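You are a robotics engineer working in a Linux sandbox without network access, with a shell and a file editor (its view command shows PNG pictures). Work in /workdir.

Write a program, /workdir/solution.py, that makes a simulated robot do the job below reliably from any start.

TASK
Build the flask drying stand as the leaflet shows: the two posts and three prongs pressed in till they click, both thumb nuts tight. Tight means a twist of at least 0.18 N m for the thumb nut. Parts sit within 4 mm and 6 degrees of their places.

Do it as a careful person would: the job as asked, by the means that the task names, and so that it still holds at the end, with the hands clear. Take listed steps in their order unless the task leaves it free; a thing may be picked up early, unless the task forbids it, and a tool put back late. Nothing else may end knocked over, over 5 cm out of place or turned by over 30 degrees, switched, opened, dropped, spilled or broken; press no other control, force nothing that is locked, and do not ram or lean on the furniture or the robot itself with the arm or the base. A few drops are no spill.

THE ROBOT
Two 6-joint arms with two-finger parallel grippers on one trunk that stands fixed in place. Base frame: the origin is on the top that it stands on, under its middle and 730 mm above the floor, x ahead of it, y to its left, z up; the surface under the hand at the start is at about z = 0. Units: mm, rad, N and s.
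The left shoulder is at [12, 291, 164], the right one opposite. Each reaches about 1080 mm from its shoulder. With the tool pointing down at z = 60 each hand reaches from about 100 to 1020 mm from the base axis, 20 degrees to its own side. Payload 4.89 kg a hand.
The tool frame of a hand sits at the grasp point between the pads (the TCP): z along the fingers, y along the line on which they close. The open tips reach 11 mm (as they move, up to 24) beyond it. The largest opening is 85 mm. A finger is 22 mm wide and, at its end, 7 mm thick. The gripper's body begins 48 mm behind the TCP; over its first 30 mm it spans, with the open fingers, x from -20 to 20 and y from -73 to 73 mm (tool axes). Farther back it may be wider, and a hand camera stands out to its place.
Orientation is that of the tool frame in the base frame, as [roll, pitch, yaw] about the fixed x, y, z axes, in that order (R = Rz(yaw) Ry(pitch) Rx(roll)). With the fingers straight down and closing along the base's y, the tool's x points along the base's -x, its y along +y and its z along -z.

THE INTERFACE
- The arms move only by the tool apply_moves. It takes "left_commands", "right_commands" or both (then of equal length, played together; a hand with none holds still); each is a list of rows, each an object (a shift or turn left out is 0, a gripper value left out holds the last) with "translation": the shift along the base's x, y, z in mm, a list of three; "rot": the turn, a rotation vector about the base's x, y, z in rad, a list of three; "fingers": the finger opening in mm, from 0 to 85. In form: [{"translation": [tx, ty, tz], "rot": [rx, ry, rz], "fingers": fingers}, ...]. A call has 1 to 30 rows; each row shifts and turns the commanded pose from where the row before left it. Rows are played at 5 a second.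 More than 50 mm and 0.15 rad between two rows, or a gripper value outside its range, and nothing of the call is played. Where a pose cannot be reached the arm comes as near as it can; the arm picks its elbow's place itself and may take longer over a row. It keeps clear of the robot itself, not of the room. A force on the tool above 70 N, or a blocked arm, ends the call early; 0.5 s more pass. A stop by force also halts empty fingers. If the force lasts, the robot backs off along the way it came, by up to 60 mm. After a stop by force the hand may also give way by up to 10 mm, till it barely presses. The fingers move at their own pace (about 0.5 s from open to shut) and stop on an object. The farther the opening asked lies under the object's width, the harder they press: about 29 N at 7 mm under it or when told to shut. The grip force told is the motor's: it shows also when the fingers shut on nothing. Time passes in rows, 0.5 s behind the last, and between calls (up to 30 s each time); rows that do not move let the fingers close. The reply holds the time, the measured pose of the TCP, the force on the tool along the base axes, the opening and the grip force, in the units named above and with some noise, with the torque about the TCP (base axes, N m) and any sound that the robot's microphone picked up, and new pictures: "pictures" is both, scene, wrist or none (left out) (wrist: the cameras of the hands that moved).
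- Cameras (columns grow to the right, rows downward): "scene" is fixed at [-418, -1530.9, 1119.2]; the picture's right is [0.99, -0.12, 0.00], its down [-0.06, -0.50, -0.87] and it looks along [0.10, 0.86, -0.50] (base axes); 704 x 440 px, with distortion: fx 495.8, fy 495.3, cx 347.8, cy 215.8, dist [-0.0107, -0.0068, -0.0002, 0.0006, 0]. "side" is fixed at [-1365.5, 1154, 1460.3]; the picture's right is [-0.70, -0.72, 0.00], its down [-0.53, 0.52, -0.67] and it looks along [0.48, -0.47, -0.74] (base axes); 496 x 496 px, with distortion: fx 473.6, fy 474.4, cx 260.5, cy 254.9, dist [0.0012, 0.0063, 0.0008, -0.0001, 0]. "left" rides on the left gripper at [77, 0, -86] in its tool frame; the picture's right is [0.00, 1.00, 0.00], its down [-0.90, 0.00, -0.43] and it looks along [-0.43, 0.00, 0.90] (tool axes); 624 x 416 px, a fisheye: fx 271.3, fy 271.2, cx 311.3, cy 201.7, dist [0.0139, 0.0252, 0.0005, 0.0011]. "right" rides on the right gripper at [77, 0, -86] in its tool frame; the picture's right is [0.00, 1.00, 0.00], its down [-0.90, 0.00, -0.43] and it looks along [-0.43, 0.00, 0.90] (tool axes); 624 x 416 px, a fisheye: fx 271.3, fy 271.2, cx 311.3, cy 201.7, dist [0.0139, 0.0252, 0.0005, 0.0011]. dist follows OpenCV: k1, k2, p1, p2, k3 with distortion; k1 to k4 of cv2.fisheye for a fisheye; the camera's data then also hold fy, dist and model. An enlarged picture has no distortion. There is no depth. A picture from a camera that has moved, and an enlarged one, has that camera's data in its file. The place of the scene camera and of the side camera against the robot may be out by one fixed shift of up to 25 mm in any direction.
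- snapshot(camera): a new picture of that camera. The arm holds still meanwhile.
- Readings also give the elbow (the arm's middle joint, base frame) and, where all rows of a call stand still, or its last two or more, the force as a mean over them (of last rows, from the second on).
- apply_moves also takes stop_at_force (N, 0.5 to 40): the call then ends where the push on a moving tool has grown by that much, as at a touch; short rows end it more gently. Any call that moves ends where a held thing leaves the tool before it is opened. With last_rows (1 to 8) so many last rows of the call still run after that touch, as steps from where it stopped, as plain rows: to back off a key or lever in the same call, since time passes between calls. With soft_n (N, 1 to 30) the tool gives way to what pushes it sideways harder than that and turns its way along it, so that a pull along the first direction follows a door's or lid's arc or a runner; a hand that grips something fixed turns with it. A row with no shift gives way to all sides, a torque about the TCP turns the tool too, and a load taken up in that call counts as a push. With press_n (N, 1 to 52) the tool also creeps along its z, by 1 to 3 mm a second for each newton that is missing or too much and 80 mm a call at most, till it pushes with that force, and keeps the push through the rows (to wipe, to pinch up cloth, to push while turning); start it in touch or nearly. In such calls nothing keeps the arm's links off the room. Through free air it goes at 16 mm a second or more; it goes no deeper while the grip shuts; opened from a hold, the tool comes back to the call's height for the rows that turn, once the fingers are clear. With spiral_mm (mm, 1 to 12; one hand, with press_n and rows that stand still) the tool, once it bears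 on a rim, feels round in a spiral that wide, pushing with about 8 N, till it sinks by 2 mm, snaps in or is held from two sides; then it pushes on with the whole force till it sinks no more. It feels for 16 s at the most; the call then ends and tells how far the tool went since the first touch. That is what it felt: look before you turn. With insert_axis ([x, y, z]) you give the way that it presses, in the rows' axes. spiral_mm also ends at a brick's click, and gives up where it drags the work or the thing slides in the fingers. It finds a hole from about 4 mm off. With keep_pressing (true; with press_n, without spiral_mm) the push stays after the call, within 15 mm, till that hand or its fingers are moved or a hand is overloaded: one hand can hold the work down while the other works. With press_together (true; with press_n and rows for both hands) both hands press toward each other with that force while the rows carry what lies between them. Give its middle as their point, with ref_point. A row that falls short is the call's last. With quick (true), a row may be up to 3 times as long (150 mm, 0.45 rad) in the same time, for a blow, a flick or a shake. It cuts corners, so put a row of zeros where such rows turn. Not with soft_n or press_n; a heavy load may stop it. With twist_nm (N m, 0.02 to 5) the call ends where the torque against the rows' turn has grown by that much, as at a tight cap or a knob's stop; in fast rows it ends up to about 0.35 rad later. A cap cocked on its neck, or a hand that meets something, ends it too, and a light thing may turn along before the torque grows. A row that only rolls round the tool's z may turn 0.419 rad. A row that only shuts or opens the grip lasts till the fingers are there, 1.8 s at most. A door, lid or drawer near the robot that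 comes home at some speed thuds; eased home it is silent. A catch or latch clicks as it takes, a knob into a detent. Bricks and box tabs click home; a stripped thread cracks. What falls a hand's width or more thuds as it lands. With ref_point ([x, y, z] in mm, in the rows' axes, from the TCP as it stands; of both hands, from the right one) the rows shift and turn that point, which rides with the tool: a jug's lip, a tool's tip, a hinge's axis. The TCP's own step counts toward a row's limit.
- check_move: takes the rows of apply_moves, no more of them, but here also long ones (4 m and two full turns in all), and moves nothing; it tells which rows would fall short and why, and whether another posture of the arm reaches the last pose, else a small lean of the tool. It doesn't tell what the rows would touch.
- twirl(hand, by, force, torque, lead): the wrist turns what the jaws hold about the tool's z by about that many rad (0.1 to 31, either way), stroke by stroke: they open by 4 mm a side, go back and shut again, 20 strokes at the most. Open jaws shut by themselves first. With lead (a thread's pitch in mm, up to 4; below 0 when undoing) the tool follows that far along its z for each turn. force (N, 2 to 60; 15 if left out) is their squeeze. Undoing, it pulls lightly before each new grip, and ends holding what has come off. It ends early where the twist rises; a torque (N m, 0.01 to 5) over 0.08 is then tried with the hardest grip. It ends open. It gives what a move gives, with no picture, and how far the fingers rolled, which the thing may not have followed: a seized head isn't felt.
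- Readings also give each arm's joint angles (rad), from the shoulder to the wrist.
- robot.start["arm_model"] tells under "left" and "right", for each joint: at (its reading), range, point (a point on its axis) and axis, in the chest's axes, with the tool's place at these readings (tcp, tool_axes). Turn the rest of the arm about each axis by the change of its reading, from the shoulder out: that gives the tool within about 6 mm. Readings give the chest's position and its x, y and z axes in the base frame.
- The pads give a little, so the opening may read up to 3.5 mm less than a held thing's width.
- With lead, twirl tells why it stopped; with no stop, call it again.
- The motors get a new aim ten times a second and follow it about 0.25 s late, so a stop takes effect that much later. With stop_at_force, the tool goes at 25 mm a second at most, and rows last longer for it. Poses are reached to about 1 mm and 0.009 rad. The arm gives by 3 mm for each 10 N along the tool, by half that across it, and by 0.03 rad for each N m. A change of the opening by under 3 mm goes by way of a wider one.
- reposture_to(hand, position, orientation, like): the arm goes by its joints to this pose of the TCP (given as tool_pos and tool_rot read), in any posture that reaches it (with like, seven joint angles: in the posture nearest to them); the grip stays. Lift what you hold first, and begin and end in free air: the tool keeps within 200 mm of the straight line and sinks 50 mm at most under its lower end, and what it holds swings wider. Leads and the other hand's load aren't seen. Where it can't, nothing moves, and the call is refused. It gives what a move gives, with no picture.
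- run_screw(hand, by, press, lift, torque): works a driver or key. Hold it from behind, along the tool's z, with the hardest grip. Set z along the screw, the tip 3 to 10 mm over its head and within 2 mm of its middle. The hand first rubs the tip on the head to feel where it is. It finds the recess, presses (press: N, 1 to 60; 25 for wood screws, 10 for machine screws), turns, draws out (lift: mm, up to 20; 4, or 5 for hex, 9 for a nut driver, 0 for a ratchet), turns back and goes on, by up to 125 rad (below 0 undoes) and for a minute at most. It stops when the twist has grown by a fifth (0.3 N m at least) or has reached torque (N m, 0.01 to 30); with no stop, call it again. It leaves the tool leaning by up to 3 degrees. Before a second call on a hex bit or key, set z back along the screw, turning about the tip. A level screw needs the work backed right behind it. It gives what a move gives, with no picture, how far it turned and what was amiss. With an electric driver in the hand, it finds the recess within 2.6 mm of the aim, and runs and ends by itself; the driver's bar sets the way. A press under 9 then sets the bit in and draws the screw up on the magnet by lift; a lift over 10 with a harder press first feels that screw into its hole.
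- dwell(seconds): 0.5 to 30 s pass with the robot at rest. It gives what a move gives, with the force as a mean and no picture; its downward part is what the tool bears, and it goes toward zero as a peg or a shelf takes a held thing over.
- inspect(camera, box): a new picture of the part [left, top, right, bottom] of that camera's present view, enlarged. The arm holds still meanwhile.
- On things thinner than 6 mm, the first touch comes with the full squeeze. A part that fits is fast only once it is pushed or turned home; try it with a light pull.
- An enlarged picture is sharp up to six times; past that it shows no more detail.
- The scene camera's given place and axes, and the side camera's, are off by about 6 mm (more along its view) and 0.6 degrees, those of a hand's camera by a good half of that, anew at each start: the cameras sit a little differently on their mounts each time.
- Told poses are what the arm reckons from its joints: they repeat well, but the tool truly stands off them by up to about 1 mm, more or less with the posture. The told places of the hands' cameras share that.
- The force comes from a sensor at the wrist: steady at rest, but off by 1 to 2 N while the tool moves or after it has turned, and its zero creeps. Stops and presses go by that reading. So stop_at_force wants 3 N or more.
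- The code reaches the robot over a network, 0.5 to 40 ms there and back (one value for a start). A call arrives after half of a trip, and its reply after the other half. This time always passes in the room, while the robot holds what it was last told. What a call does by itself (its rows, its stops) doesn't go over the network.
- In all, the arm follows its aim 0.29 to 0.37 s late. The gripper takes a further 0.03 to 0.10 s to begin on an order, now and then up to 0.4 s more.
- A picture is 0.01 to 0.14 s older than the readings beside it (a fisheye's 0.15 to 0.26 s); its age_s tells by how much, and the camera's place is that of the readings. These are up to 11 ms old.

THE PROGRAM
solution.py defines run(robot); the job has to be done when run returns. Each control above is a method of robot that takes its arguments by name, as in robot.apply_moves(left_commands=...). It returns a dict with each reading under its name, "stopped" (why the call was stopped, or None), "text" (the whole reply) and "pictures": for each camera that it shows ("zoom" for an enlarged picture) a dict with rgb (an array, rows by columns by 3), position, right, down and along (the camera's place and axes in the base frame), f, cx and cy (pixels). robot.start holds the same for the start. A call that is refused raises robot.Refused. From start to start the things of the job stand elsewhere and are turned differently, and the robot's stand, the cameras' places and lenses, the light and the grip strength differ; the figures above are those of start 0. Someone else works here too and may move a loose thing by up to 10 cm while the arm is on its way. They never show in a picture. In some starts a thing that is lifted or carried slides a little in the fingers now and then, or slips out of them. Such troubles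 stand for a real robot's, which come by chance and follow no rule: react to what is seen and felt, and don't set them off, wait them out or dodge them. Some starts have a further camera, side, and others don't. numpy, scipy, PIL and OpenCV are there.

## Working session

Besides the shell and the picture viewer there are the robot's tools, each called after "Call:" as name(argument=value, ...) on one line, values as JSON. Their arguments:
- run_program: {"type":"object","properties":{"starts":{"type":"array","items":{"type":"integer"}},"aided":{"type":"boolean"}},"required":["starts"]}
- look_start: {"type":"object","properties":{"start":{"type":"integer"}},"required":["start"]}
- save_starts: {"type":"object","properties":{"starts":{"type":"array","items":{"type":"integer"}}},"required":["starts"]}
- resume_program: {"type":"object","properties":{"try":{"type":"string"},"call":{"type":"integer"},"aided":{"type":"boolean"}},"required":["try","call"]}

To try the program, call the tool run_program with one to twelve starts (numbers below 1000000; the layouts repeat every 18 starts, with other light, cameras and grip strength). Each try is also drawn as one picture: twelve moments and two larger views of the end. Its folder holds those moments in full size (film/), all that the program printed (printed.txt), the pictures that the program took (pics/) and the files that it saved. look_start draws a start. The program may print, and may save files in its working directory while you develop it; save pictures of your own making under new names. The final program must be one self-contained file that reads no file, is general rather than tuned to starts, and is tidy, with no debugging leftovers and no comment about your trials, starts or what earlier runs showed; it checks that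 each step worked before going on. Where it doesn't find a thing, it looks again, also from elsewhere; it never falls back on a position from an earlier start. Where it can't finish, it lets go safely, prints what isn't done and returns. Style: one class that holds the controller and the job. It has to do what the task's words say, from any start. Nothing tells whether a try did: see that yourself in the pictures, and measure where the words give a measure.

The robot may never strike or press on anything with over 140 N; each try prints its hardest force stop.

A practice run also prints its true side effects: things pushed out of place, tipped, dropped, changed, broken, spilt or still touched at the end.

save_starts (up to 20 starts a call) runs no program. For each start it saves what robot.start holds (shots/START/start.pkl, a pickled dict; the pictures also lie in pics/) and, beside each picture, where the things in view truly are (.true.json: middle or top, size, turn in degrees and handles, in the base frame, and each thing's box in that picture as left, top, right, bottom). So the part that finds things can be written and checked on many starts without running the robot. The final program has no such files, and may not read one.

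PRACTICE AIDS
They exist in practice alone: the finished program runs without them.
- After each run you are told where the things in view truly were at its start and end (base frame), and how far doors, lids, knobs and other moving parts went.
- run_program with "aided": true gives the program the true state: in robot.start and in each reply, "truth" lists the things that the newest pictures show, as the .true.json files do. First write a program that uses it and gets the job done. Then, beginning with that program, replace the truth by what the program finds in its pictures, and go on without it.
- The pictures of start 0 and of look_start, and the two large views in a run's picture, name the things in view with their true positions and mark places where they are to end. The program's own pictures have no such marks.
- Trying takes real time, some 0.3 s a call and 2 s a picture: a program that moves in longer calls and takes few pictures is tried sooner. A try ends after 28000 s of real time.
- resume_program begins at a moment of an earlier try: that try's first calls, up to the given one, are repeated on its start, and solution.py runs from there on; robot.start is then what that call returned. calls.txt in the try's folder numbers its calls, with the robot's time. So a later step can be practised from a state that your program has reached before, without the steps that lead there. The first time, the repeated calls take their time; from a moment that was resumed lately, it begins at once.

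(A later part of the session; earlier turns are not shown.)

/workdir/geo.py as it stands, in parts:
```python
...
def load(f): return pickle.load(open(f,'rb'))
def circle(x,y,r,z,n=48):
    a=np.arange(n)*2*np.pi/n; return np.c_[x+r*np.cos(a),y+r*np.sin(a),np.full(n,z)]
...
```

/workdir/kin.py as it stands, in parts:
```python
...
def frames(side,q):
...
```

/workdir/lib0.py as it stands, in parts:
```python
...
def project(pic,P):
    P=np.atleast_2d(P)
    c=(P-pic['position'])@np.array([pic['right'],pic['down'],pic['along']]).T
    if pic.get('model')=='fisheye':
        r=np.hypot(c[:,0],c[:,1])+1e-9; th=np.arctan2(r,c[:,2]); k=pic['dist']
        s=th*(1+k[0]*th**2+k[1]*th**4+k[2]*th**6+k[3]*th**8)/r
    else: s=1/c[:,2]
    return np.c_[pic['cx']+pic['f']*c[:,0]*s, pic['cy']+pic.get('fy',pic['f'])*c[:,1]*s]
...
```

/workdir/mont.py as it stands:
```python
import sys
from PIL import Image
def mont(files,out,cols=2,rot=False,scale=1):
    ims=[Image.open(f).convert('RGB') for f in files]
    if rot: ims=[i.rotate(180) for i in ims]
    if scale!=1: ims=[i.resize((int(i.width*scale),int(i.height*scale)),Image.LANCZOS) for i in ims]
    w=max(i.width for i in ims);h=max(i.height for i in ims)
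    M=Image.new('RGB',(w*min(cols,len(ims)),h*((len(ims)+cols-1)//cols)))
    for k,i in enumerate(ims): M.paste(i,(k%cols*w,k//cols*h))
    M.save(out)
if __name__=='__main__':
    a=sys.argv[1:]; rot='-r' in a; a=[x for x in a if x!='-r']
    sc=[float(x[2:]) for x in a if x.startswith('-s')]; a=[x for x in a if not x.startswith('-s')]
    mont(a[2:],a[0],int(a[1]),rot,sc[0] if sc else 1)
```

```bash
cd /workdir; cat > c2.py <<'E'
import pickle,re,collections,numpy as np
from kin import *
np.set_printoptions(suppress=True,precision=0,linewidth=200)
ok,bad=pickle.load(open('feat.pkl','rb'))
lo={k:min(o[k] for o in ok) for k in ok[0]}
for why,f,n,q in bad:
    ks=[k for k in f if f[k]<lo[k]+3]
    if not ks:
        T,fr=frames(1,q); best=sorted(f,key=lambda k:f[k]-lo[k])[:2]
        print(why[-10:],n,T[:3,3],T[:3,2]*100,T[:3,0]*100,[(k,round(f[k])) for k in best])
E
python3 c2.py | head -120
```

```text
bot's body 10 [-67. -82. 350.] [  -0.    0. -100.] [-95.  31.   0.] [(('mast', 'fing'), 41), (('own', 'fore', 'w3'), 162)]
bot's body 10 [ 18. -74. 350.] [ 38. -32. -87.] [ 67. -56.  49.] [(('own', 'fore', 'w3'), 154), (('mast', 'blk'), 28)]
bot's body 17 [-25. 138. 236.] [  -1.    6. -100.] [-10.  99.   6.] [(('mast', 'w2'), 10), (('mast', 'w1'), 24)]
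bot's body 24 [ 158. -313.  123.] [-63.  -5. -77.] [-77.  -6.  63.] [(('own', 'sh', 'fing'), 95), (('own', 'up', 'fing'), 97)]
bot's body 21 [  33. -232.  196.] [  -0.    0. -100.] [-85.  52.   0.] [(('own', 'up', 'fing'), 91), (('own', 'sh', 'fing'), 90)]
bot's body 25 [ 240. -524.  140.] [   0.    0. -100.] [-88. -47.  -0.] [(('own', 'up', 'body'), 119), (('own', 'sh', 'body'), 118)]
bot's body 10 [-153.  186.  350.] [ 51.  -1. -86.] [-86.   2. -51.] [(('own', 'fore', 'w3'), 150), (('own', 'fore', 'blk'), 131)]
bot's body 22 [ 141. -595.  182.] [   0.   -0. -100.] [ 99. -15.   0.] [(('own', 'up', 'fing'), 92), (('own', 'sh', 'fing'), 91)]
bot's body 21 [ 118. -209.  171.] [-16.   9. -98.] [-84.  51.  18.] [(('own', 'up', 'fing'), 98), (('own', 'sh', 'fing'), 98)]
bot's body 10 [  3. 129. 350.] [ 33.  -8. -94.] [-92.  22. -33.] [(('own', 'fore', 'w3'), 156), (('own', 'fore', 'blk'), 151)]
bot's body 21 [ 175. -251.  196.] [-15.  13. -98.] [-74.  64.  20.] [(('own', 'up', 'fing'), 91), (('own', 'sh', 'fing'), 91)]
bot's body 21 [ 18. -81. 171.] [-13. -11. -98.] [-75. -64.  18.] [(('own', 'fore', 'w3'), 161), (('mast', 'fing'), 46)]
bot's body 22 [  57. -240.  218.] [  -0.    0. -100.] [-29.  96.   0.] [(('own', 'sh', 'fing'), 93), (('own', 'up', 'fing'), 95)]
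bot's body 19 [  29. -282.  251.] [  -0.    0. -100.] [31. 95.  0.] [(('own', 'sh', 'fing'), 88), (('own', 'up', 'fing'), 93)]
bot's body 26 [ 106. -287.  126.] [ -4. -45. -89.] [ -8. -89.  46.] [(('own', 'up', 'body'), 122), (('own', 'sh', 'body'), 121)]
bot's body 19 [  74. -247.  224.] [  -0.    0. -100.] [-88.  48.   0.] [(('own', 'sh', 'fing'), 89), (('own', 'up', 'fing'), 93)]
bot's body 20 [ 178. -526.  210.] [   0.   -0. -100.] [  4. 100.  -0.] [(('own', 'sh', 'fing'), 92), (('own', 'up', 'fing'), 95)]
bot's body 24 [ -58. -302.  196.] [  -0.    0. -100.] [ 20. -98.  -0.] [(('own', 'sh', 'fing'), 88), (('own', 'up', 'fing'), 97)]
bot's body 30 [89. 46. 25.] [  -0.    0. -100.] [-77. -64.   0.] [(('own', 'fore', 'w3'), 162), (('mast', 'cam'), 55)]
bot's body 18 [  90. -263.  238.] [  -0.    0. -100.] [-84.  54.   0.] [(('own', 'sh', 'fing'), 87), (('own', 'up', 'fing'), 93)]
bot's body 9 [  2. -17. 348.] [   0.    0. -100.] [-99. -16.  -0.] [(('mast', 'fing'), 30), (('mast', 'body'), 29)]
bot's body 21 [ -21. -278.  196.] [   1.   -8. -100.] [  9. -99.   8.] [(('own', 'sh', 'fing'), 89), (('own', 'up', 'fing'), 95)]
bot's body 28 [87. 32. 58.] [  -0.    0. -100.] [ 54. -84.  -0.] [(('own', 'fore', 'w3'), 162), (('mast', 'fing'), 75)]
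bot's body 26 [ 200. -354.  174.] [-48.  21. -85.] [-78.  35.  53.] [(('own', 'sh', 'fing'), 89), (('own', 'up', 'fing'), 92)]
bot's body 28 [ 37. -72.  58.] [  -9.    2. -100.] [-98.  19.   9.] [(('own', 'fore', 'w3'), 161), (('mast', 'cam'), 58)]
bot's body 6 [-39. -71. 337.] [ 28. -37. -89.] [-96. -16. -24.] [(('mast', 'fing'), 28), (('mast', 'body'), 31)]
bot's body 30 [ 166. -413.   25.] [-61. -31. -73.] [ 65.  33. -69.] [(('own', 'ped', 'w3'), 175), (('own', 'ped', 'blk'), 144)]
bot's body 8 [ 20. -71. 344.] [ 13. -36. -92.] [-75.  58. -33.] [(('mast', 'w2'), 17), (('mast', 'cam'), 31)]
bot's body 10 [-79. 142. 350.] [  -0.   -0. -100.] [-74. -67.   0.] [(('own', 'fore', 'w3'), 162), (('mast', 'w1'), 44)]
bot's body 24 [ 185. -310.  196.] [-15.   6. -99.] [ 91. -38. -17.] [(('own', 'sh', 'fing'), 91), (('own', 'up', 'fing'), 96)]
bot's body 13 [-48. 154. 301.] [  -0.    0. -100.] [-93. -36.   0.] [(('own', 'fore', 'w3'), 162), (('mast', 'w2'), 34)]
bot's body 10 [-182.  223.  350.] [ 56.   8. -83.] [-82. -12. -56.] [(('own', 'fore', 'w3'), 146), (('own', 'fore', 'blk'), 127)]
bot's body 10 [ 16. 136. 350.] [ 29.  16. -95.] [83. 45. 33.] [(('mast', 'w1'), 9), (('own', 'fore', 'w3'), 158)]
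bot's body 9 [ 54. 197. 350.] [ 37.  35. -86.] [77. 41. 50.] [(('mast', 'w2'), 15), (('mast', 'w1'), 21)]
bot's body 29 [ 176. -416.   41.] [-51. -42. -75.] [ 58.  47. -66.] [(('own', 'ped', 'w3'), 176), (('own', 'ped', 'fing'), 95)]
bot's body 29 [ 266. -394.  141.] [-24.  57. -79.] [ 30. -73. -62.] [(('own', 'up', 'fing'), 98), (('own', 'sh', 'fing'), 98)]
bot's body 8 [ 57. 119. 347.] [ 56.   8. -82.] [ 82. -21.  53.] [(('mast', 'w1'), 9), (('own', 'fore', 'w3'), 145)]
bot's body 23 [ 195. -496.  285.] [-14. -14. -98.] [ 69.  69. -20.] [(('oth', 'up', 'el'), 449), (('own', 'fore', 'w3'), 160)]
bot's body 24 [ -84. -275.  154.] [  -0.   -0. -100.] [-96. -29.   0.] [(('own', 'up', 'body'), 123), (('own', 'sh', 'body'), 122)]
bot's body 10 [ -8.  72. 350.] [ 20.  47. -86.] [-34. -79. -51.] [(('mast', 'w3'), 9), (('own', 'fore', 'w3'), 160)]
bot's body 19 [ 177. -458.  251.] [ -5.  28. -96.] [-18.  94.  29.] [(('own', 'up', 'fing'), 89), (('own', 'sh', 'fing'), 90)]
bot's body 10 [-75.  63. 350.] [  -0.   -0. -100.] [-74.  68.   0.] [(('own', 'fore', 'w3'), 162), (('mast', 'blk'), 34)]
bot's body 9 [ -59. -140.  347.] [  3. -28. -96.] [-40.  87. -27.] [(('own', 'fore', 'w3'), 162), (('mast', 'cam'), 76)]
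bot's body 17 [ 193. -356.  252.] [   0.    0. -100.] [33. 94.  0.] [(('own', 'up', 'fing'), 89), (('own', 'sh', 'fing'), 90)]
bot's body 8 [ 26. 142. 353.] [ 42.  10. -90.] [ 90. -15.  41.] [(('mast', 'w1'), 21), (('own', 'fore', 'w3'), 152)]
bot's body 14 [ 37. -43. 285.] [ -3. -69. -73.] [ -3. -72.  69.] [(('mast', 'body'), 21), (('mast', 'fing'), 44)]
bot's body 25 [ 248. -501.  140.] [   0.    0. -100.] [100.  -2.   0.] [(('own', 'sh', 'body'), 120), (('own', 'up', 'body'), 121)]
bot's body 23 [  67. -235.  207.] [  -0.    0. -100.] [-85.  53.   0.] [(('own', 'sh', 'fing'), 90), (('own', 'up', 'fing'), 92)]
bot's body 23 [-29. 132. 253.] [  -0.    0. -100.] [-98. -20.   0.] [(('mast', 'w2'), 10), (('own', 'fore', 'w3'), 162)]
bot's body 21 [ 160. -286.  229.] [   0.    0. -100.] [-67. -74.  -0.] [(('own', 'sh', 'fing'), 90), (('own', 'up', 'fing'), 95)]
bot's body 28 [25. 79. 57.] [  -0.    0. -100.] [97. 26. -0.] [(('own', 'fore', 'w3'), 162), (('mast', 'w1'), 40)]
bot's body 29 [ -15. -226.  141.] [  -0.    0. -100.] [-92.  40.   0.] [(('own', 'up', 'body'), 119), (('own', 'sh', 'body'), 120)]
bot's body 22 [ 134. -547.  182.] [-20.  28. -94.] [-54.  77.  34.] [(('own', 'up', 'fing'), 94), (('own', 'sh', 'fing'), 93)]
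bot's body 19 [ 233. -377.  224.] [   0.    0. -100.] [-19. -98.  -0.] [(('own', 'sh', 'fing'), 94), (('own', 'up', 'fing'), 96)]
bot's body 29 [77. 72. 41.] [  -0.    0. -100.] [ 40. -91.  -0.] [(('own', 'fore', 'w3'), 162), (('mast', 'fing'), 80)]
bot's body 9 [-23. -96. 346.] [ 43. -16. -89.] [ 79. -41.  46.] [(('own', 'fore', 'w3'), 153), (('mast', 'body'), 40)]
bot's body 20 [ 136. -614.  187.] [ 57.  41. -71.] [-58. -42. -70.] [(('own', 'up', 'fing'), 94), (('own', 'sh', 'fing'), 94)]
bot's body 20 [ 212. -449.  188.] [-26.  40. -88.] [ 47. -74. -48.] [(('own', 'sh', 'fing'), 93), (('own', 'up', 'fing'), 96)]
bot's body 22 [ 11. -73. 182.] [-10.  13. -99.] [-60.  78.  16.] [(('mast', 'cam'), 21), (('own', 'fore', 'w3'), 161)]
bot's body 9 [ 66. 166. 347.] [ 46.  47. -76.] [68. 36. 64.] [(('mast', 'w2'), 18), (('own', 'fore', 'w3'), 152)]
bot's body 24 [ 104. -265.  196.] [  -7.   -5. -100.] [80. 59. -8.] [(('own', 'sh', 'fing'), 90), (('own', 'up', 'fing'), 96)]
bot's body 10 [-65. 140. 350.] [  -0.    0. -100.] [-27.  96.   0.] [(('own', 'fore', 'w3'), 162), (('mast', 'w1'), 40)]
bot's body 20 [ 144. -572.  210.] [   0.   -0. -100.] [-33.  94.  -0.] [(('own', 'sh', 'fing'), 91), (('own', 'up', 'fing'), 97)]
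bot's body 24 [ 259. -363.  154.] [   2.    3. -100.] [56. 83.  3.] [(('own', 'up', 'body'), 118), (('own', 'sh', 'body'), 118)]
bot's body 21 [ 218. -321.  229.] [ -5.  14. -99.] [ 35. -93. -15.] [(('own', 'up', 'fing'), 92), (('own', 'sh', 'fing'), 91)]
bot's body 20 [ 233. -350.  210.] [ -8.  14. -99.] [-50.  85.  17.] [(('own', 'sh', 'fing'), 96), (('own', 'up', 'fing'), 101)]
bot's body 25 [  11. -282.  140.] [-19. -65. -74.] [ 21.  70. -68.] [(('own', 'up', 'fing'), 97), (('own', 'sh', 'fing'), 96)]
bot's body 10 [-75.   7. 350.] [  -0.   -0. -100.] [71. 71. -0.] [(('mast', 'fing'), 27), (('mast', 'body'), 27)]
bot's body 10 [ -91. -112.  350.] [  7. -57. -82.] [ 10. -81.  58.] [(('own', 'fore', 'w3'), 162), (('mast', 'w1'), 49)]
 other arm 11 [130. 261. 334.] [  4.  13. -99.] [-29. -95. -14.] [(('oth', 'up', 'fore'), 274), (('own', 'fore', 'w3'), 162)]
bot's body 13 [-36. -92. 301.] [  -0.    0. -100.] [99. 12. -0.] [(('mast', 'fing'), 44), (('own', 'fore', 'w3'), 162)]
bot's body 24 [ 110. -286.  196.] [-12. -32. -94.] [-33. -88.  34.] [(('own', 'up', 'fing'), 92), (('own', 'sh', 'fing'), 91)]
bot's body 27 [  5.  20. 112.] [-59. -16. -79.] [ 76.  21. -62.] [(('own', 'fore', 'w3'), 154), (('mast', 'fing'), 39)]
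bot's body 22 [ 182. -264.  155.] [-26.  12. -96.] [-87.  39.  29.] [(('own', 'sh', 'fing'), 98), (('own', 'up', 'fing'), 100)]
bot's body 30 [ 127. -534.   70.] [-63.  24. -74.] [ 69. -26. -68.] [(('own', 'fore', 'w3'), 150), (('own', 'fore', 'blk'), 129)]
bot's body 29 [  5.  21. 207.] [-63.  18. -75.] [ 72. -21. -66.] [(('mast', 'fing'), 29), (('own', 'fore', 'w3'), 150)]
bot's body 19 [-57. 152. 283.] [  -4.   -1. -100.] [-96. -28.   5.] [(('own', 'fore', 'w3'), 162), (('mast', 'w2'), 34)]
bot's body 21 [  -7. -243.  196.] [  -0.    0. -100.] [-98.  21.   0.] [(('own', 'up', 'fing'), 91), (('own', 'sh', 'fing'), 90)]
bot's body 20 [ 211. -356.  240.] [   0.    0. -100.] [82. 57.  0.] [(('own', 'up', 'fing'), 92), (('own', 'sh', 'fing'), 91)]
bot's body 28 [ 10. -95.  57.] [  -0.    0. -100.] [89. 45. -0.] [(('own', 'fore', 'w3'), 162), (('mast', 'fing'), 53)]
bot's body 10 [ -16. -138.  350.] [ 28. -61. -74.] [ 31. -68.  67.] [(('own', 'fore', 'w3'), 158), (('mast', 'w3'), 44)]
 other arm 9 [131. 238. 361.] [   0.    0. -100.] [-88.  47.  -0.] [(('oth', 'up', 'fore'), 268), (('oth', 'up', 'body'), 127)]
bot's body 10 [-13. 163. 350.] [ 41.  23. -88.] [-77. -43. -47.] [(('mast', 'w1'), 16), (('own', 'fore', 'w3'), 152)]
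bot's body 8 [ -39. -116.  340.] [ 38. -39. -84.] [-86.  19. -47.] [(('own', 'fore', 'w3'), 157), (('own', 'fore', 'blk'), 147)]
bot's body 28 [ -97. -253.   58.] [  -0.   -0. -100.] [ 31. -95.  -0.] [(('own', 'up', 'cam'), 104), (('own', 'sh', 'cam'), 102)]
bot's body 24 [ 107. -223.  154.] [  -0.    0. -100.] [ 35. -94.  -0.] [(('own', 'up', 'body'), 120), (('own', 'sh', 'body'), 119)]
bot's body 24 [ 194. -554.  196.] [   0.    0. -100.] [-95. -33.  -0.] [(('own', 'sh', 'fing'), 93), (('own', 'up', 'fing'), 94)]
bot's body 23 [ 187. -547.  207.] [   0.   -0. -100.] [81. 59.  0.] [(('own', 'sh', 'fing'), 92), (('own', 'up', 'fing'), 99)]
bot's body 26 [ -2. -41.  90.] [-23.  43. -87.] [ 41. -77. -49.] [(('own', 'ped', 'w2'), 191), (('own', 'fore', 'w3'), 155)]
bot's body 25 [ 129. -223.  140.] [  -0.    0. -100.] [ 69. -72.  -0.] [(('own', 'up', 'body'), 121), (('own', 'sh', 'body'), 120)]
bot's body 10 [ 58. -94. 350.] [ 51. -47. -72.] [ 53. -49.  69.] [(('mast', 'w3'), 10), (('own', 'fore', 'w3'), 148)]
bot's body 7 [-27. -47. 344.] [ 22. -34. -92.] [ 35. -85.  40.] [(('mast', 'body'), 18), (('mast', 'w3'), 23)]
bot's body 10 [-16.  74. 350.] [  -0.    0. -100.] [-72.  70.   0.] [(('mast', 'w2'), 9), (('mast', 'w1'), 26)]
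bot's body 23 [ 188. -307.  207.] [   0.    0. -100.] [-69.  73.   0.] [(('own', 'sh', 'fing'), 88), (('own', 'up', 'fing'), 98)]
bot's body 22 [ 113. -250.  218.] [  -0.    0. -100.] [-67.  74.   1.] [(('own', 'sh', 'fing'), 88), (('own', 'up', 'fing'), 89)]
bot's body 27 [ 257. -576.  112.] [ 43.  39. -81.] [60. 54. 59.] [(('own', 'sh', 'body'), 121), (('own', 'up', 'body'), 122)]
bot's body 23 [ 234. -448.  207.] [   0.    0. -100.] [-95.  33.  -0.] [(('own', 'sh', 'fing'), 93), (('mast', 'up'), 35)]
bot's body 10 [  8. 122. 350.] [ 59. -11. -80.] [-79.  14. -60.] [(('own', 'fore', 'blk'), 122), (('own', 'fore', 'w3'), 144)]
bot's body 20 [ 245. -343.  188.] [-30.  43. -85.] [-49.  70.  52.] [(('own', 'up', 'fing'), 90), (('own', 'sh', 'fing'), 89)]
bot's body 10 [-80.  96. 350.] [  7.  68. -73.] [ -7. -72. -69.] [(('own', 'fore', 'w3'), 161), (('mast', 'body'), 44)]
bot's body 27 [ 156. -522.  112.] [ -7.  60. -80.] [-9. 79. 60.] [(('own', 'up', 'fing'), 99), (('own', 'sh', 'fing'), 98)]
bot's body 21 [ 183. -323.  229.] [   0.    0. -100.] [100.   3.   0.] [(('own', 'sh', 'fing'), 90), (('own', 'up', 'fing'), 98)]
bot's body 25 [ 190. -366.  185.] [-56.   3. -83.] [ 83.  -5. -56.] [(('own', 'up', 'fing'), 92), (('own', 'sh', 'fing'), 92)]
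bot's body 8 [-51.  46. 359.] [ 31. -51. -80.] [ 34. -73.  59.] [(('own', 'fore', 'w3'), 158), (('mast', 'cam'), 43)]
bot's body 28 [ 196. -267.  152.] [  -0.    0. -100.] [-15. -99.  -0.] [(('own', 'up', 'body'), 121), (('own', 'sh', 'body'), 121)]
bot's body 29 [ 187. -360.  255.] [   0.    0. -100.] [-34. -94.  -0.] [(('own', 'up', 'fing'), 89), (('own', 'sh', 'fing'), 91)]
bot's body 22 [ 189. -566.  182.] [   0.   -0. -100.] [98. 21.  0.] [(('own', 'up', 'fing'), 96), (('own', 'sh', 'fing'), 94)]
bot's body 14 [ 230. -488.  294.] [   0.    0. -100.] [65. 76.  0.] [(('oth', 'up', 'el'), 446), (('own', 'fore', 'w3'), 162)]
bot's body 18 [ 227. -424.  238.] [ -4.  22. -97.] [ 16. -96. -22.] [(('own', 'sh', 'fing'), 97), (('own', 'up', 'fing'), 102)]
bot's body 21 [ 235. -448.  196.] [   0.    0. -100.] [  -9. -100.   -0.] [(('own', 'sh', 'fing'), 92), (('mast', 'up'), 34)]
bot's body 24 [ -42. -299.  196.] [  2. -19. -98.] [ 11. -98.  19.] [(('own', 'sh', 'fing'), 93), (('own', 'up', 'fing'), 98)]
bot's body 21 [ 199. -547.  196.] [   0.    0. -100.] [-93. -38.  -0.] [(('own', 'sh', 'fing'), 92), (('own', 'up', 'fing'), 94)]
bot's body 29 [ 9. 77. 41.] [ -9.  -9. -99.] [ 73.  67. -13.] [(('own', 'fore', 'w3'), 161), (('mast', 'w1'), 42)]
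```

```bash
cd /workdir; python3 mont.py -s0.7 v/sc.png 3 shots/{1,3,9,11,13,14,2,15,16}/pics/000_scene.png
```

```text
(no output)
```

View /workdir/v/sc.png

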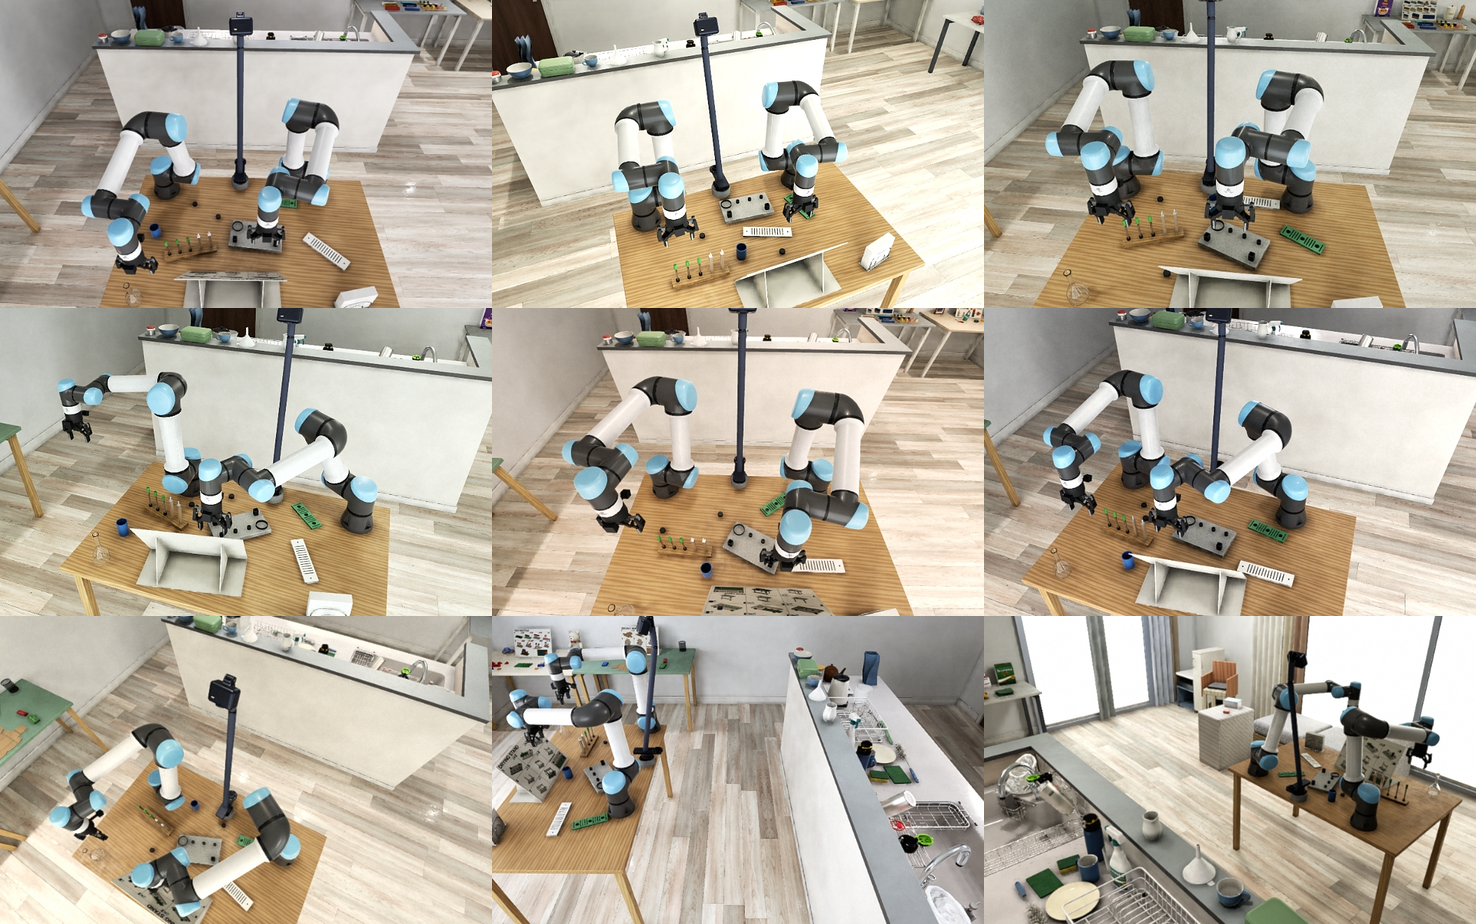

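```bash
cd /workdir; cat > c3.py <<'E'
import pickle,numpy as np,cv2
from lib0 import project
ims=[]
for s in (15,16,2,11,4,8):
    d=pickle.load(open(f'shots/{s}/start.pkl','rb')); p=d['pictures']['scene']; p={k:(np.array(v) if k in('position','right','down','along') else v) for k,v in p.items()}
    im=cv2.resize(p['rgb'][:,:,::-1].copy(),None,fx=1,fy=1)
    for x,c in((-30,(0,0,255)),(-130,(0,255,0))):
        uv=project(p,np.array([[x,0,z] for z in range(0,1001,100)],float))
        for u in uv: cv2.circle(im,tuple(int(round(v)) for v in u),2,c,-1)
    ims.append(im)
cv2.imwrite('v/m.png',np.vstack([np.hstack(ims[i:i+2]) for i in(0,2,4)]))
E
python3 c3.py
```

```text
(no output)
```

View /workdir/v/m.png

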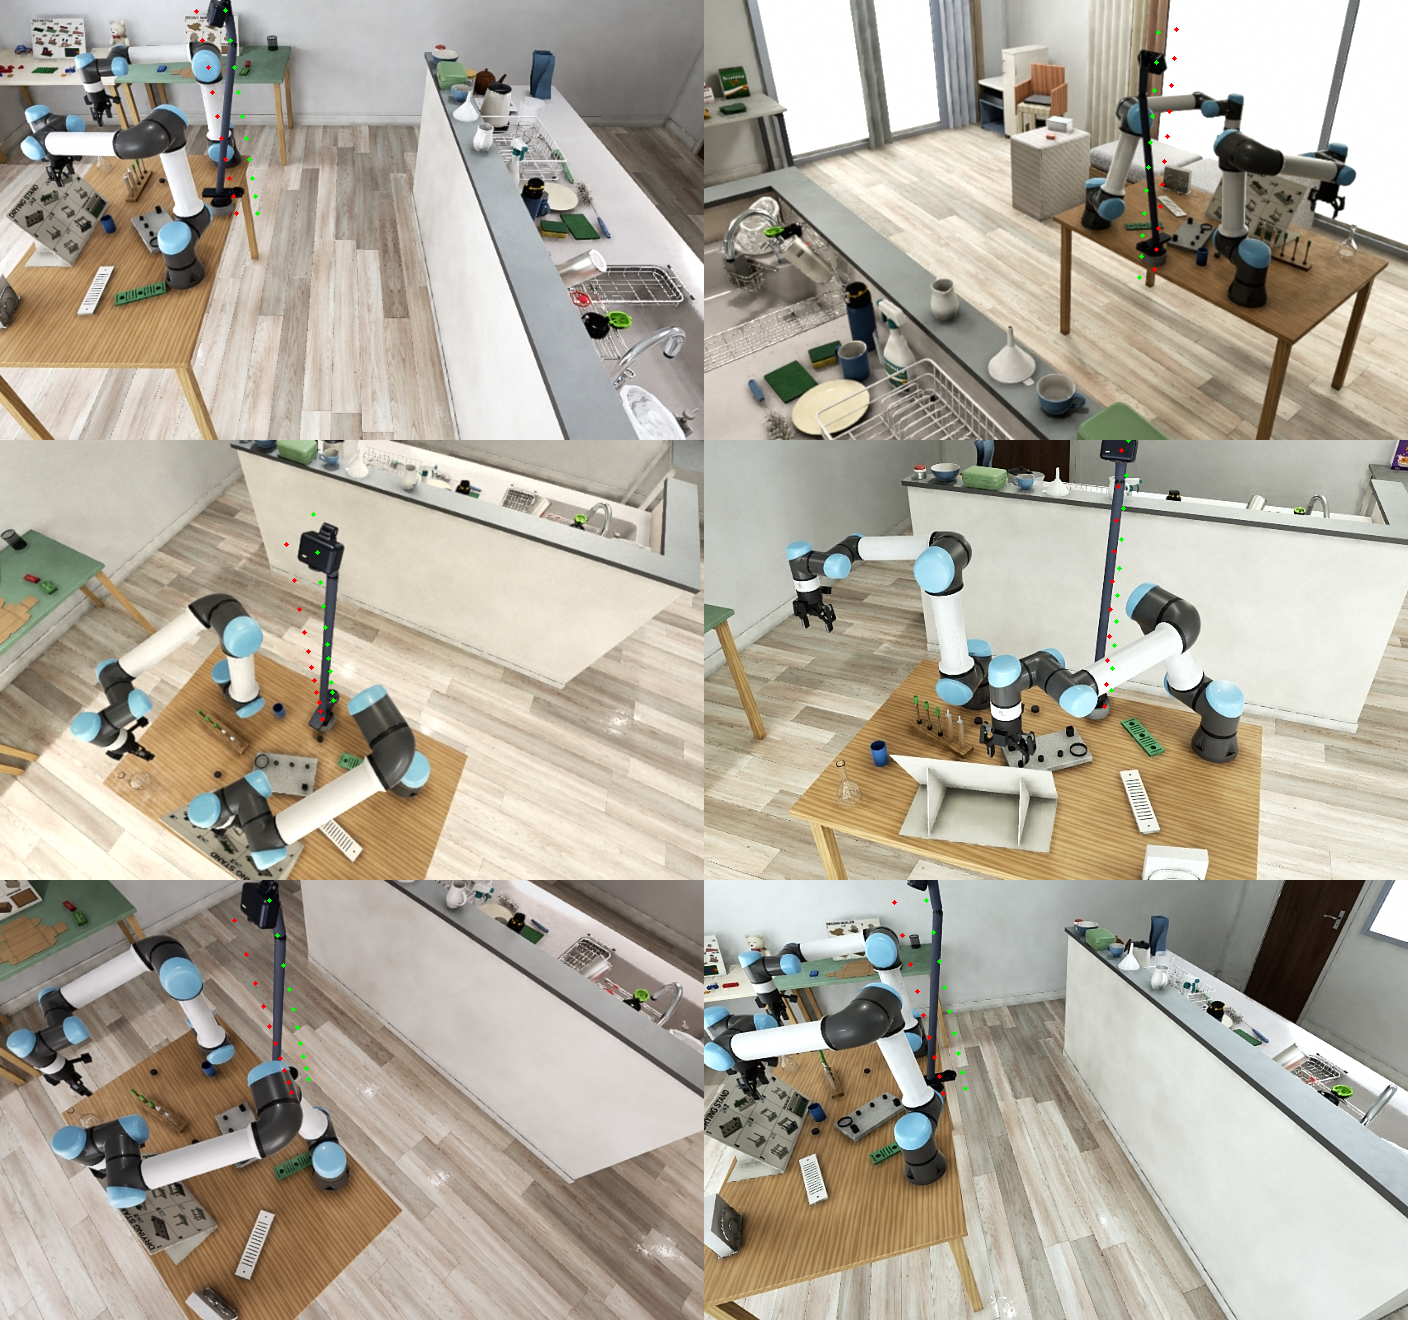

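```bash
cd /workdir; for r in 002 003 004 005 008; do echo $r; ls runs/${r}_start0 | tr '\n' ' '; ls runs/${r}_start0/pics | wc -l; done; cat shots/0/pics/000_right.true.json | head -40; cat runs/008_start0/calls.txt | tail -3
```

```text
002
base.pkl base.png basez.pkl basez.png calls.txt film film.png grid.pkl grid.png gridz.pkl gridz.png leaf.pkl leaf.png leafz.pkl leafz.png leafz00.pkl leafz00.png leafz01.pkl leafz01.png leafz10.pkl leafz10.png leafz11.pkl leafz11.png leafz20.pkl leafz20.png leafz21.pkl leafz21.png pegs.pkl pegs.png pegsz.pkl pegsz.png pics printed.txt solution.py 36
003
base0.pkl base0.png base1.pkl base1.png base10.pkl base10.png base11.pkl base11.png base2.pkl base2.png base3.pkl base3.png base4.pkl base4.png base5.pkl base5.png base6.pkl base6.png base7.pkl base7.png base8.pkl base8.png base9.pkl base9.png calls.txt cup0.pkl cup0.png cup1.pkl cup1.png cup2.pkl cup2.png film film.png grid0.pkl grid0.png grid1.pkl grid1.png grid2.pkl grid2.png nut0.pkl nut0.png nut1.pkl nut1.png nut2.pkl nut2.png pegs0.pkl pegs0.png pegs1.pkl pegs1.png pegs2.pkl pegs2.png pegs3.pkl pegs3.png pegs4.pkl pegs4.png pegs5.pkl pegs5.png pics postfoot.pkl postfoot.png posttop.pkl posttop.png printed.txt prongfoot.pkl prongfoot.png prongtop.pkl prongtop.png rd0.pkl rd0.png rd1.pkl rd1.png ring0.pkl ring0.png ring1.pkl ring1.png shelf0.pkl shelf0.png shelf1.pkl shelf1.png shelf2.pkl shelf2.png shelf3.pkl shelf3.png shelfhole.pkl shelfhole.png solution.py sq0.pkl sq0.png sq1.pkl sq1.png 92
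004
c1.pkl c1.png c2.pkl c2.png c3.pkl c3.png calls.txt film film.png g0.pkl g0.png g1.pkl g1.png g2.pkl g2.png g3.pkl g3.png p10.pkl p10.png p11.pkl p11.png p20.pkl p20.png p21.pkl p21.png p30.pkl p30.png p31.pkl p31.png p40.pkl p40.png p41.pkl p41.png pics printed.txt solution.py 38
005
calls.txt film film.png pics printed.txt s1.pkl s1.png s2.pkl s2.png s3.pkl s3.png solution.py 6
008
calls.txt film film.png p10.pkl p10.png p11.pkl p11.png p12.pkl p12.png p20.pkl p20.png p21.pkl p21.png p22.pkl p22.png p30.pkl p30.png p31.pkl p31.png p32.pkl p32.png p40.pkl p40.png p41.pkl p41.png p42.pkl p42.png pics printed.txt solution.py 32
{"time_s": 0.0, "things": [{"name": "drying stand base", "centre": [350.0, 52.0, 26.0], "size": [260.0, 150.0, 52.0], "yaw": -82.0, "tilt": 0, "foot_top_z": [0.0, 52.0], "box": [468, -44, 631, 115]}, {"name": "draining grid", "centre": [181.0, 263.0, 5.0], "size": [182.0, 56.0, 10.0], "yaw": -87.0, "tilt": 0, "foot_top_z": [0.0, 10.0]}, {"name": "slotted shelf", "centre": [514.0, 389.0, 5.0], "size": [236.0, 56.0, 10.0], "yaw": -123.0, "tilt": 0, "foot_top_z": [0.0, 10.0], "box": [603, 99, 638, 181]}, {"name": "brush cup", "centre": [263.0, -163.0, 35.0], "size": [48.0, 48.0, 70.0], "yaw": -110.0, "tilt": 0, "foot_top_z": [0.0, 70.0], "box": [425, -84, 510, -9]}, {"name": "flask prong", "centre": [400.0, -283.0, 70.0], "size": [16.0, 16.0, 128.0], "yaw": -77.0, "tilt": 0, "foot_top_z": [6.0, 134.0], "box": [373, 6, 419, 43]}, {"name": "flask prong", "centre": [412.0, -332.0, 70.0], "size": [16.0, 16.0, 128.0], "yaw": -77.0, "tilt": 0, "foot_top_z": [6.0, 134.0], "box": [339, 15, 370, 45]}, {"name": "flask prong", "centre": [423.0, -381.0, 70.0], "size": [16.0, 16.0, 128.0], "yaw": -77.0, "tilt": 0, "foot_top_z": [6.0, 134.0], "box": [304, 26, 318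, 52]}, {"name": "square post", "centre": [378.0, -186.0, 78.0], "size": [14.0, 14.0, 146.0], "yaw": -77.0, "tilt": 0, "foot_top_z": [5.0, 151.0], "box": [432, -10, 513, 47]}, {"name": "thumb nut", "centre": [289.0, -237.0, 9.0], "size": [28.0, 28.0, 18.0], "yaw": -122.0, "tilt": 0, "foot_top_z": [0.0, 18.0], "box": [398, -47, 425, -22]}, {"name": "square post", "centre": [389.0, -235.0, 78.0], "size": [14.0, 14.0, 146.0], "yaw": -77.0, "tilt": 0, "foot_top_z": [5.0, 151.0], "box": [404, -3, 471, 44]}, {"name": "thumb nut", "centre": [561.0, -334.0, 9.0], "size": [28.0, 28.0, 18.0], "yaw": 146.0, "tilt": 0, "foot_top_z": [0.0, 18.0], "box": [332, 131, 352, 151]}, {"name": "drying stand leaflet", "centre": [625.0, -36.0, 133.0], "size": [420.0, 193.0, 265.0], "yaw": -90.0, "tilt": 0, "foot_top_z": [0.0, 265.0], "box": [380, 120, 637, 340]}, {"name": "bud vase", "centre": [680.0, -430.0, 75.0], "size": [69.0, 69.0, 150.0], "yaw": -90.0, "tilt": 0, "foot_top_z": [0.0, 150.0], "box": [259, 191, 303, 272]}, {"name": "peg holder", "centre": [400.0, -283.0, 9.0], "size": [250.0, 50.0, 18.0], "yaw": -77.0, "tilt": 0, "foot_top_z": [0.0, 19.0], "box": [287, -1, 471, 81]}]}245 731.4 s apply_moves
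246 732.8 s apply_moves
247 732.8 s snapshot
```

```bash
cd /workdir; python3 mont.py -s0.62 v/a.png 4 runs/004_start0/{g0,g1,g2,c1,c2,p10,p11,p20}.png runs/005_start0/s{1,2}.png runs/008_start0/{p10,p11}.png runs/003_start0/{nut0,pegs0,base0,cup0}.png; cat g3.py
```

```text
from geo import *
D='runs/003_start0/'
pics=[load(D+f'pegs{k}.pkl') for k in range(6)]+[load(D+f'{n}.pkl') for n in('prongtop','prongfoot','posttop','nut0','nut1','nut2','cup0','cup1','cup2')]
green=lambda a:(a[...,1]-a[...,0])/(a.mean(2)+30)*100
bl=lambda a:(a[...,2]-a[...,0])/(a.mean(2)+30)*100
def model(g,posts=False):
    F=[]
    for x in(0,50,100):
        F.append((np.vstack([circle(x,0,g['cr'],g['c0'])]+[circle(x,0,g['cr']-g['rr']*(1-np.cos(a)),g['c1']-g['rr']*(1-np.sin(a))) for a in np.linspace(0,1.57,5)]),-1,1))
        F.append((np.r_[circle(x,0,g['kr'],g['k0']),circle(x,0,g['kr'],g['k1']-1),circle(x,0,g['kr']-1,g['k1'])],1,0))
    if posts:
      for x in(-50,-100):
        F.append((rsq(x,0,g['pa'],g['pa'],1,g['pz']),-1,3))
        F.append((np.r_[circle(x,0,3,g['pz']+5),circle(x,0,3,g['sz']-1.5),circle(x,0,2,g['sz'])],-1,3))
    F=[(place(V,g['x'],g['y'],g['yaw']),p,c) for V,p,c in F]
    F.append((np.r_[circle(g['nx'],g['ny'],g['nr'],0),circle(g['nx'],g['ny'],g['nr'],g['nh'])],1,0))
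    F.append((circle(g['ux'],g['uy'],g['ur'],70),-1,2))
    F.append((circle(g['ux'],g['uy'],g['ui'],70),1,3))
    return F
x0=dict(x=400,y=-283,yaw=-77,cr=6.5,c0=107,c1=134,rr=4,kr=8,k0=18,k1=30,nx=289,ny=-237,nr=14,nh=18,ux=263,uy=-163,ur=24,ui=21,pa=7,pz=130,sz=151)
g,cal=fit(pics,model,x0,[gray,green,bl,blue],out='p',searches=(14,12,10,6,3,2))
g,cal=fit(pics,lambda g:model(g,True),g,[gray,green,bl,blue],out='p',cal0=cal,searches=(5,4,3,2))
```

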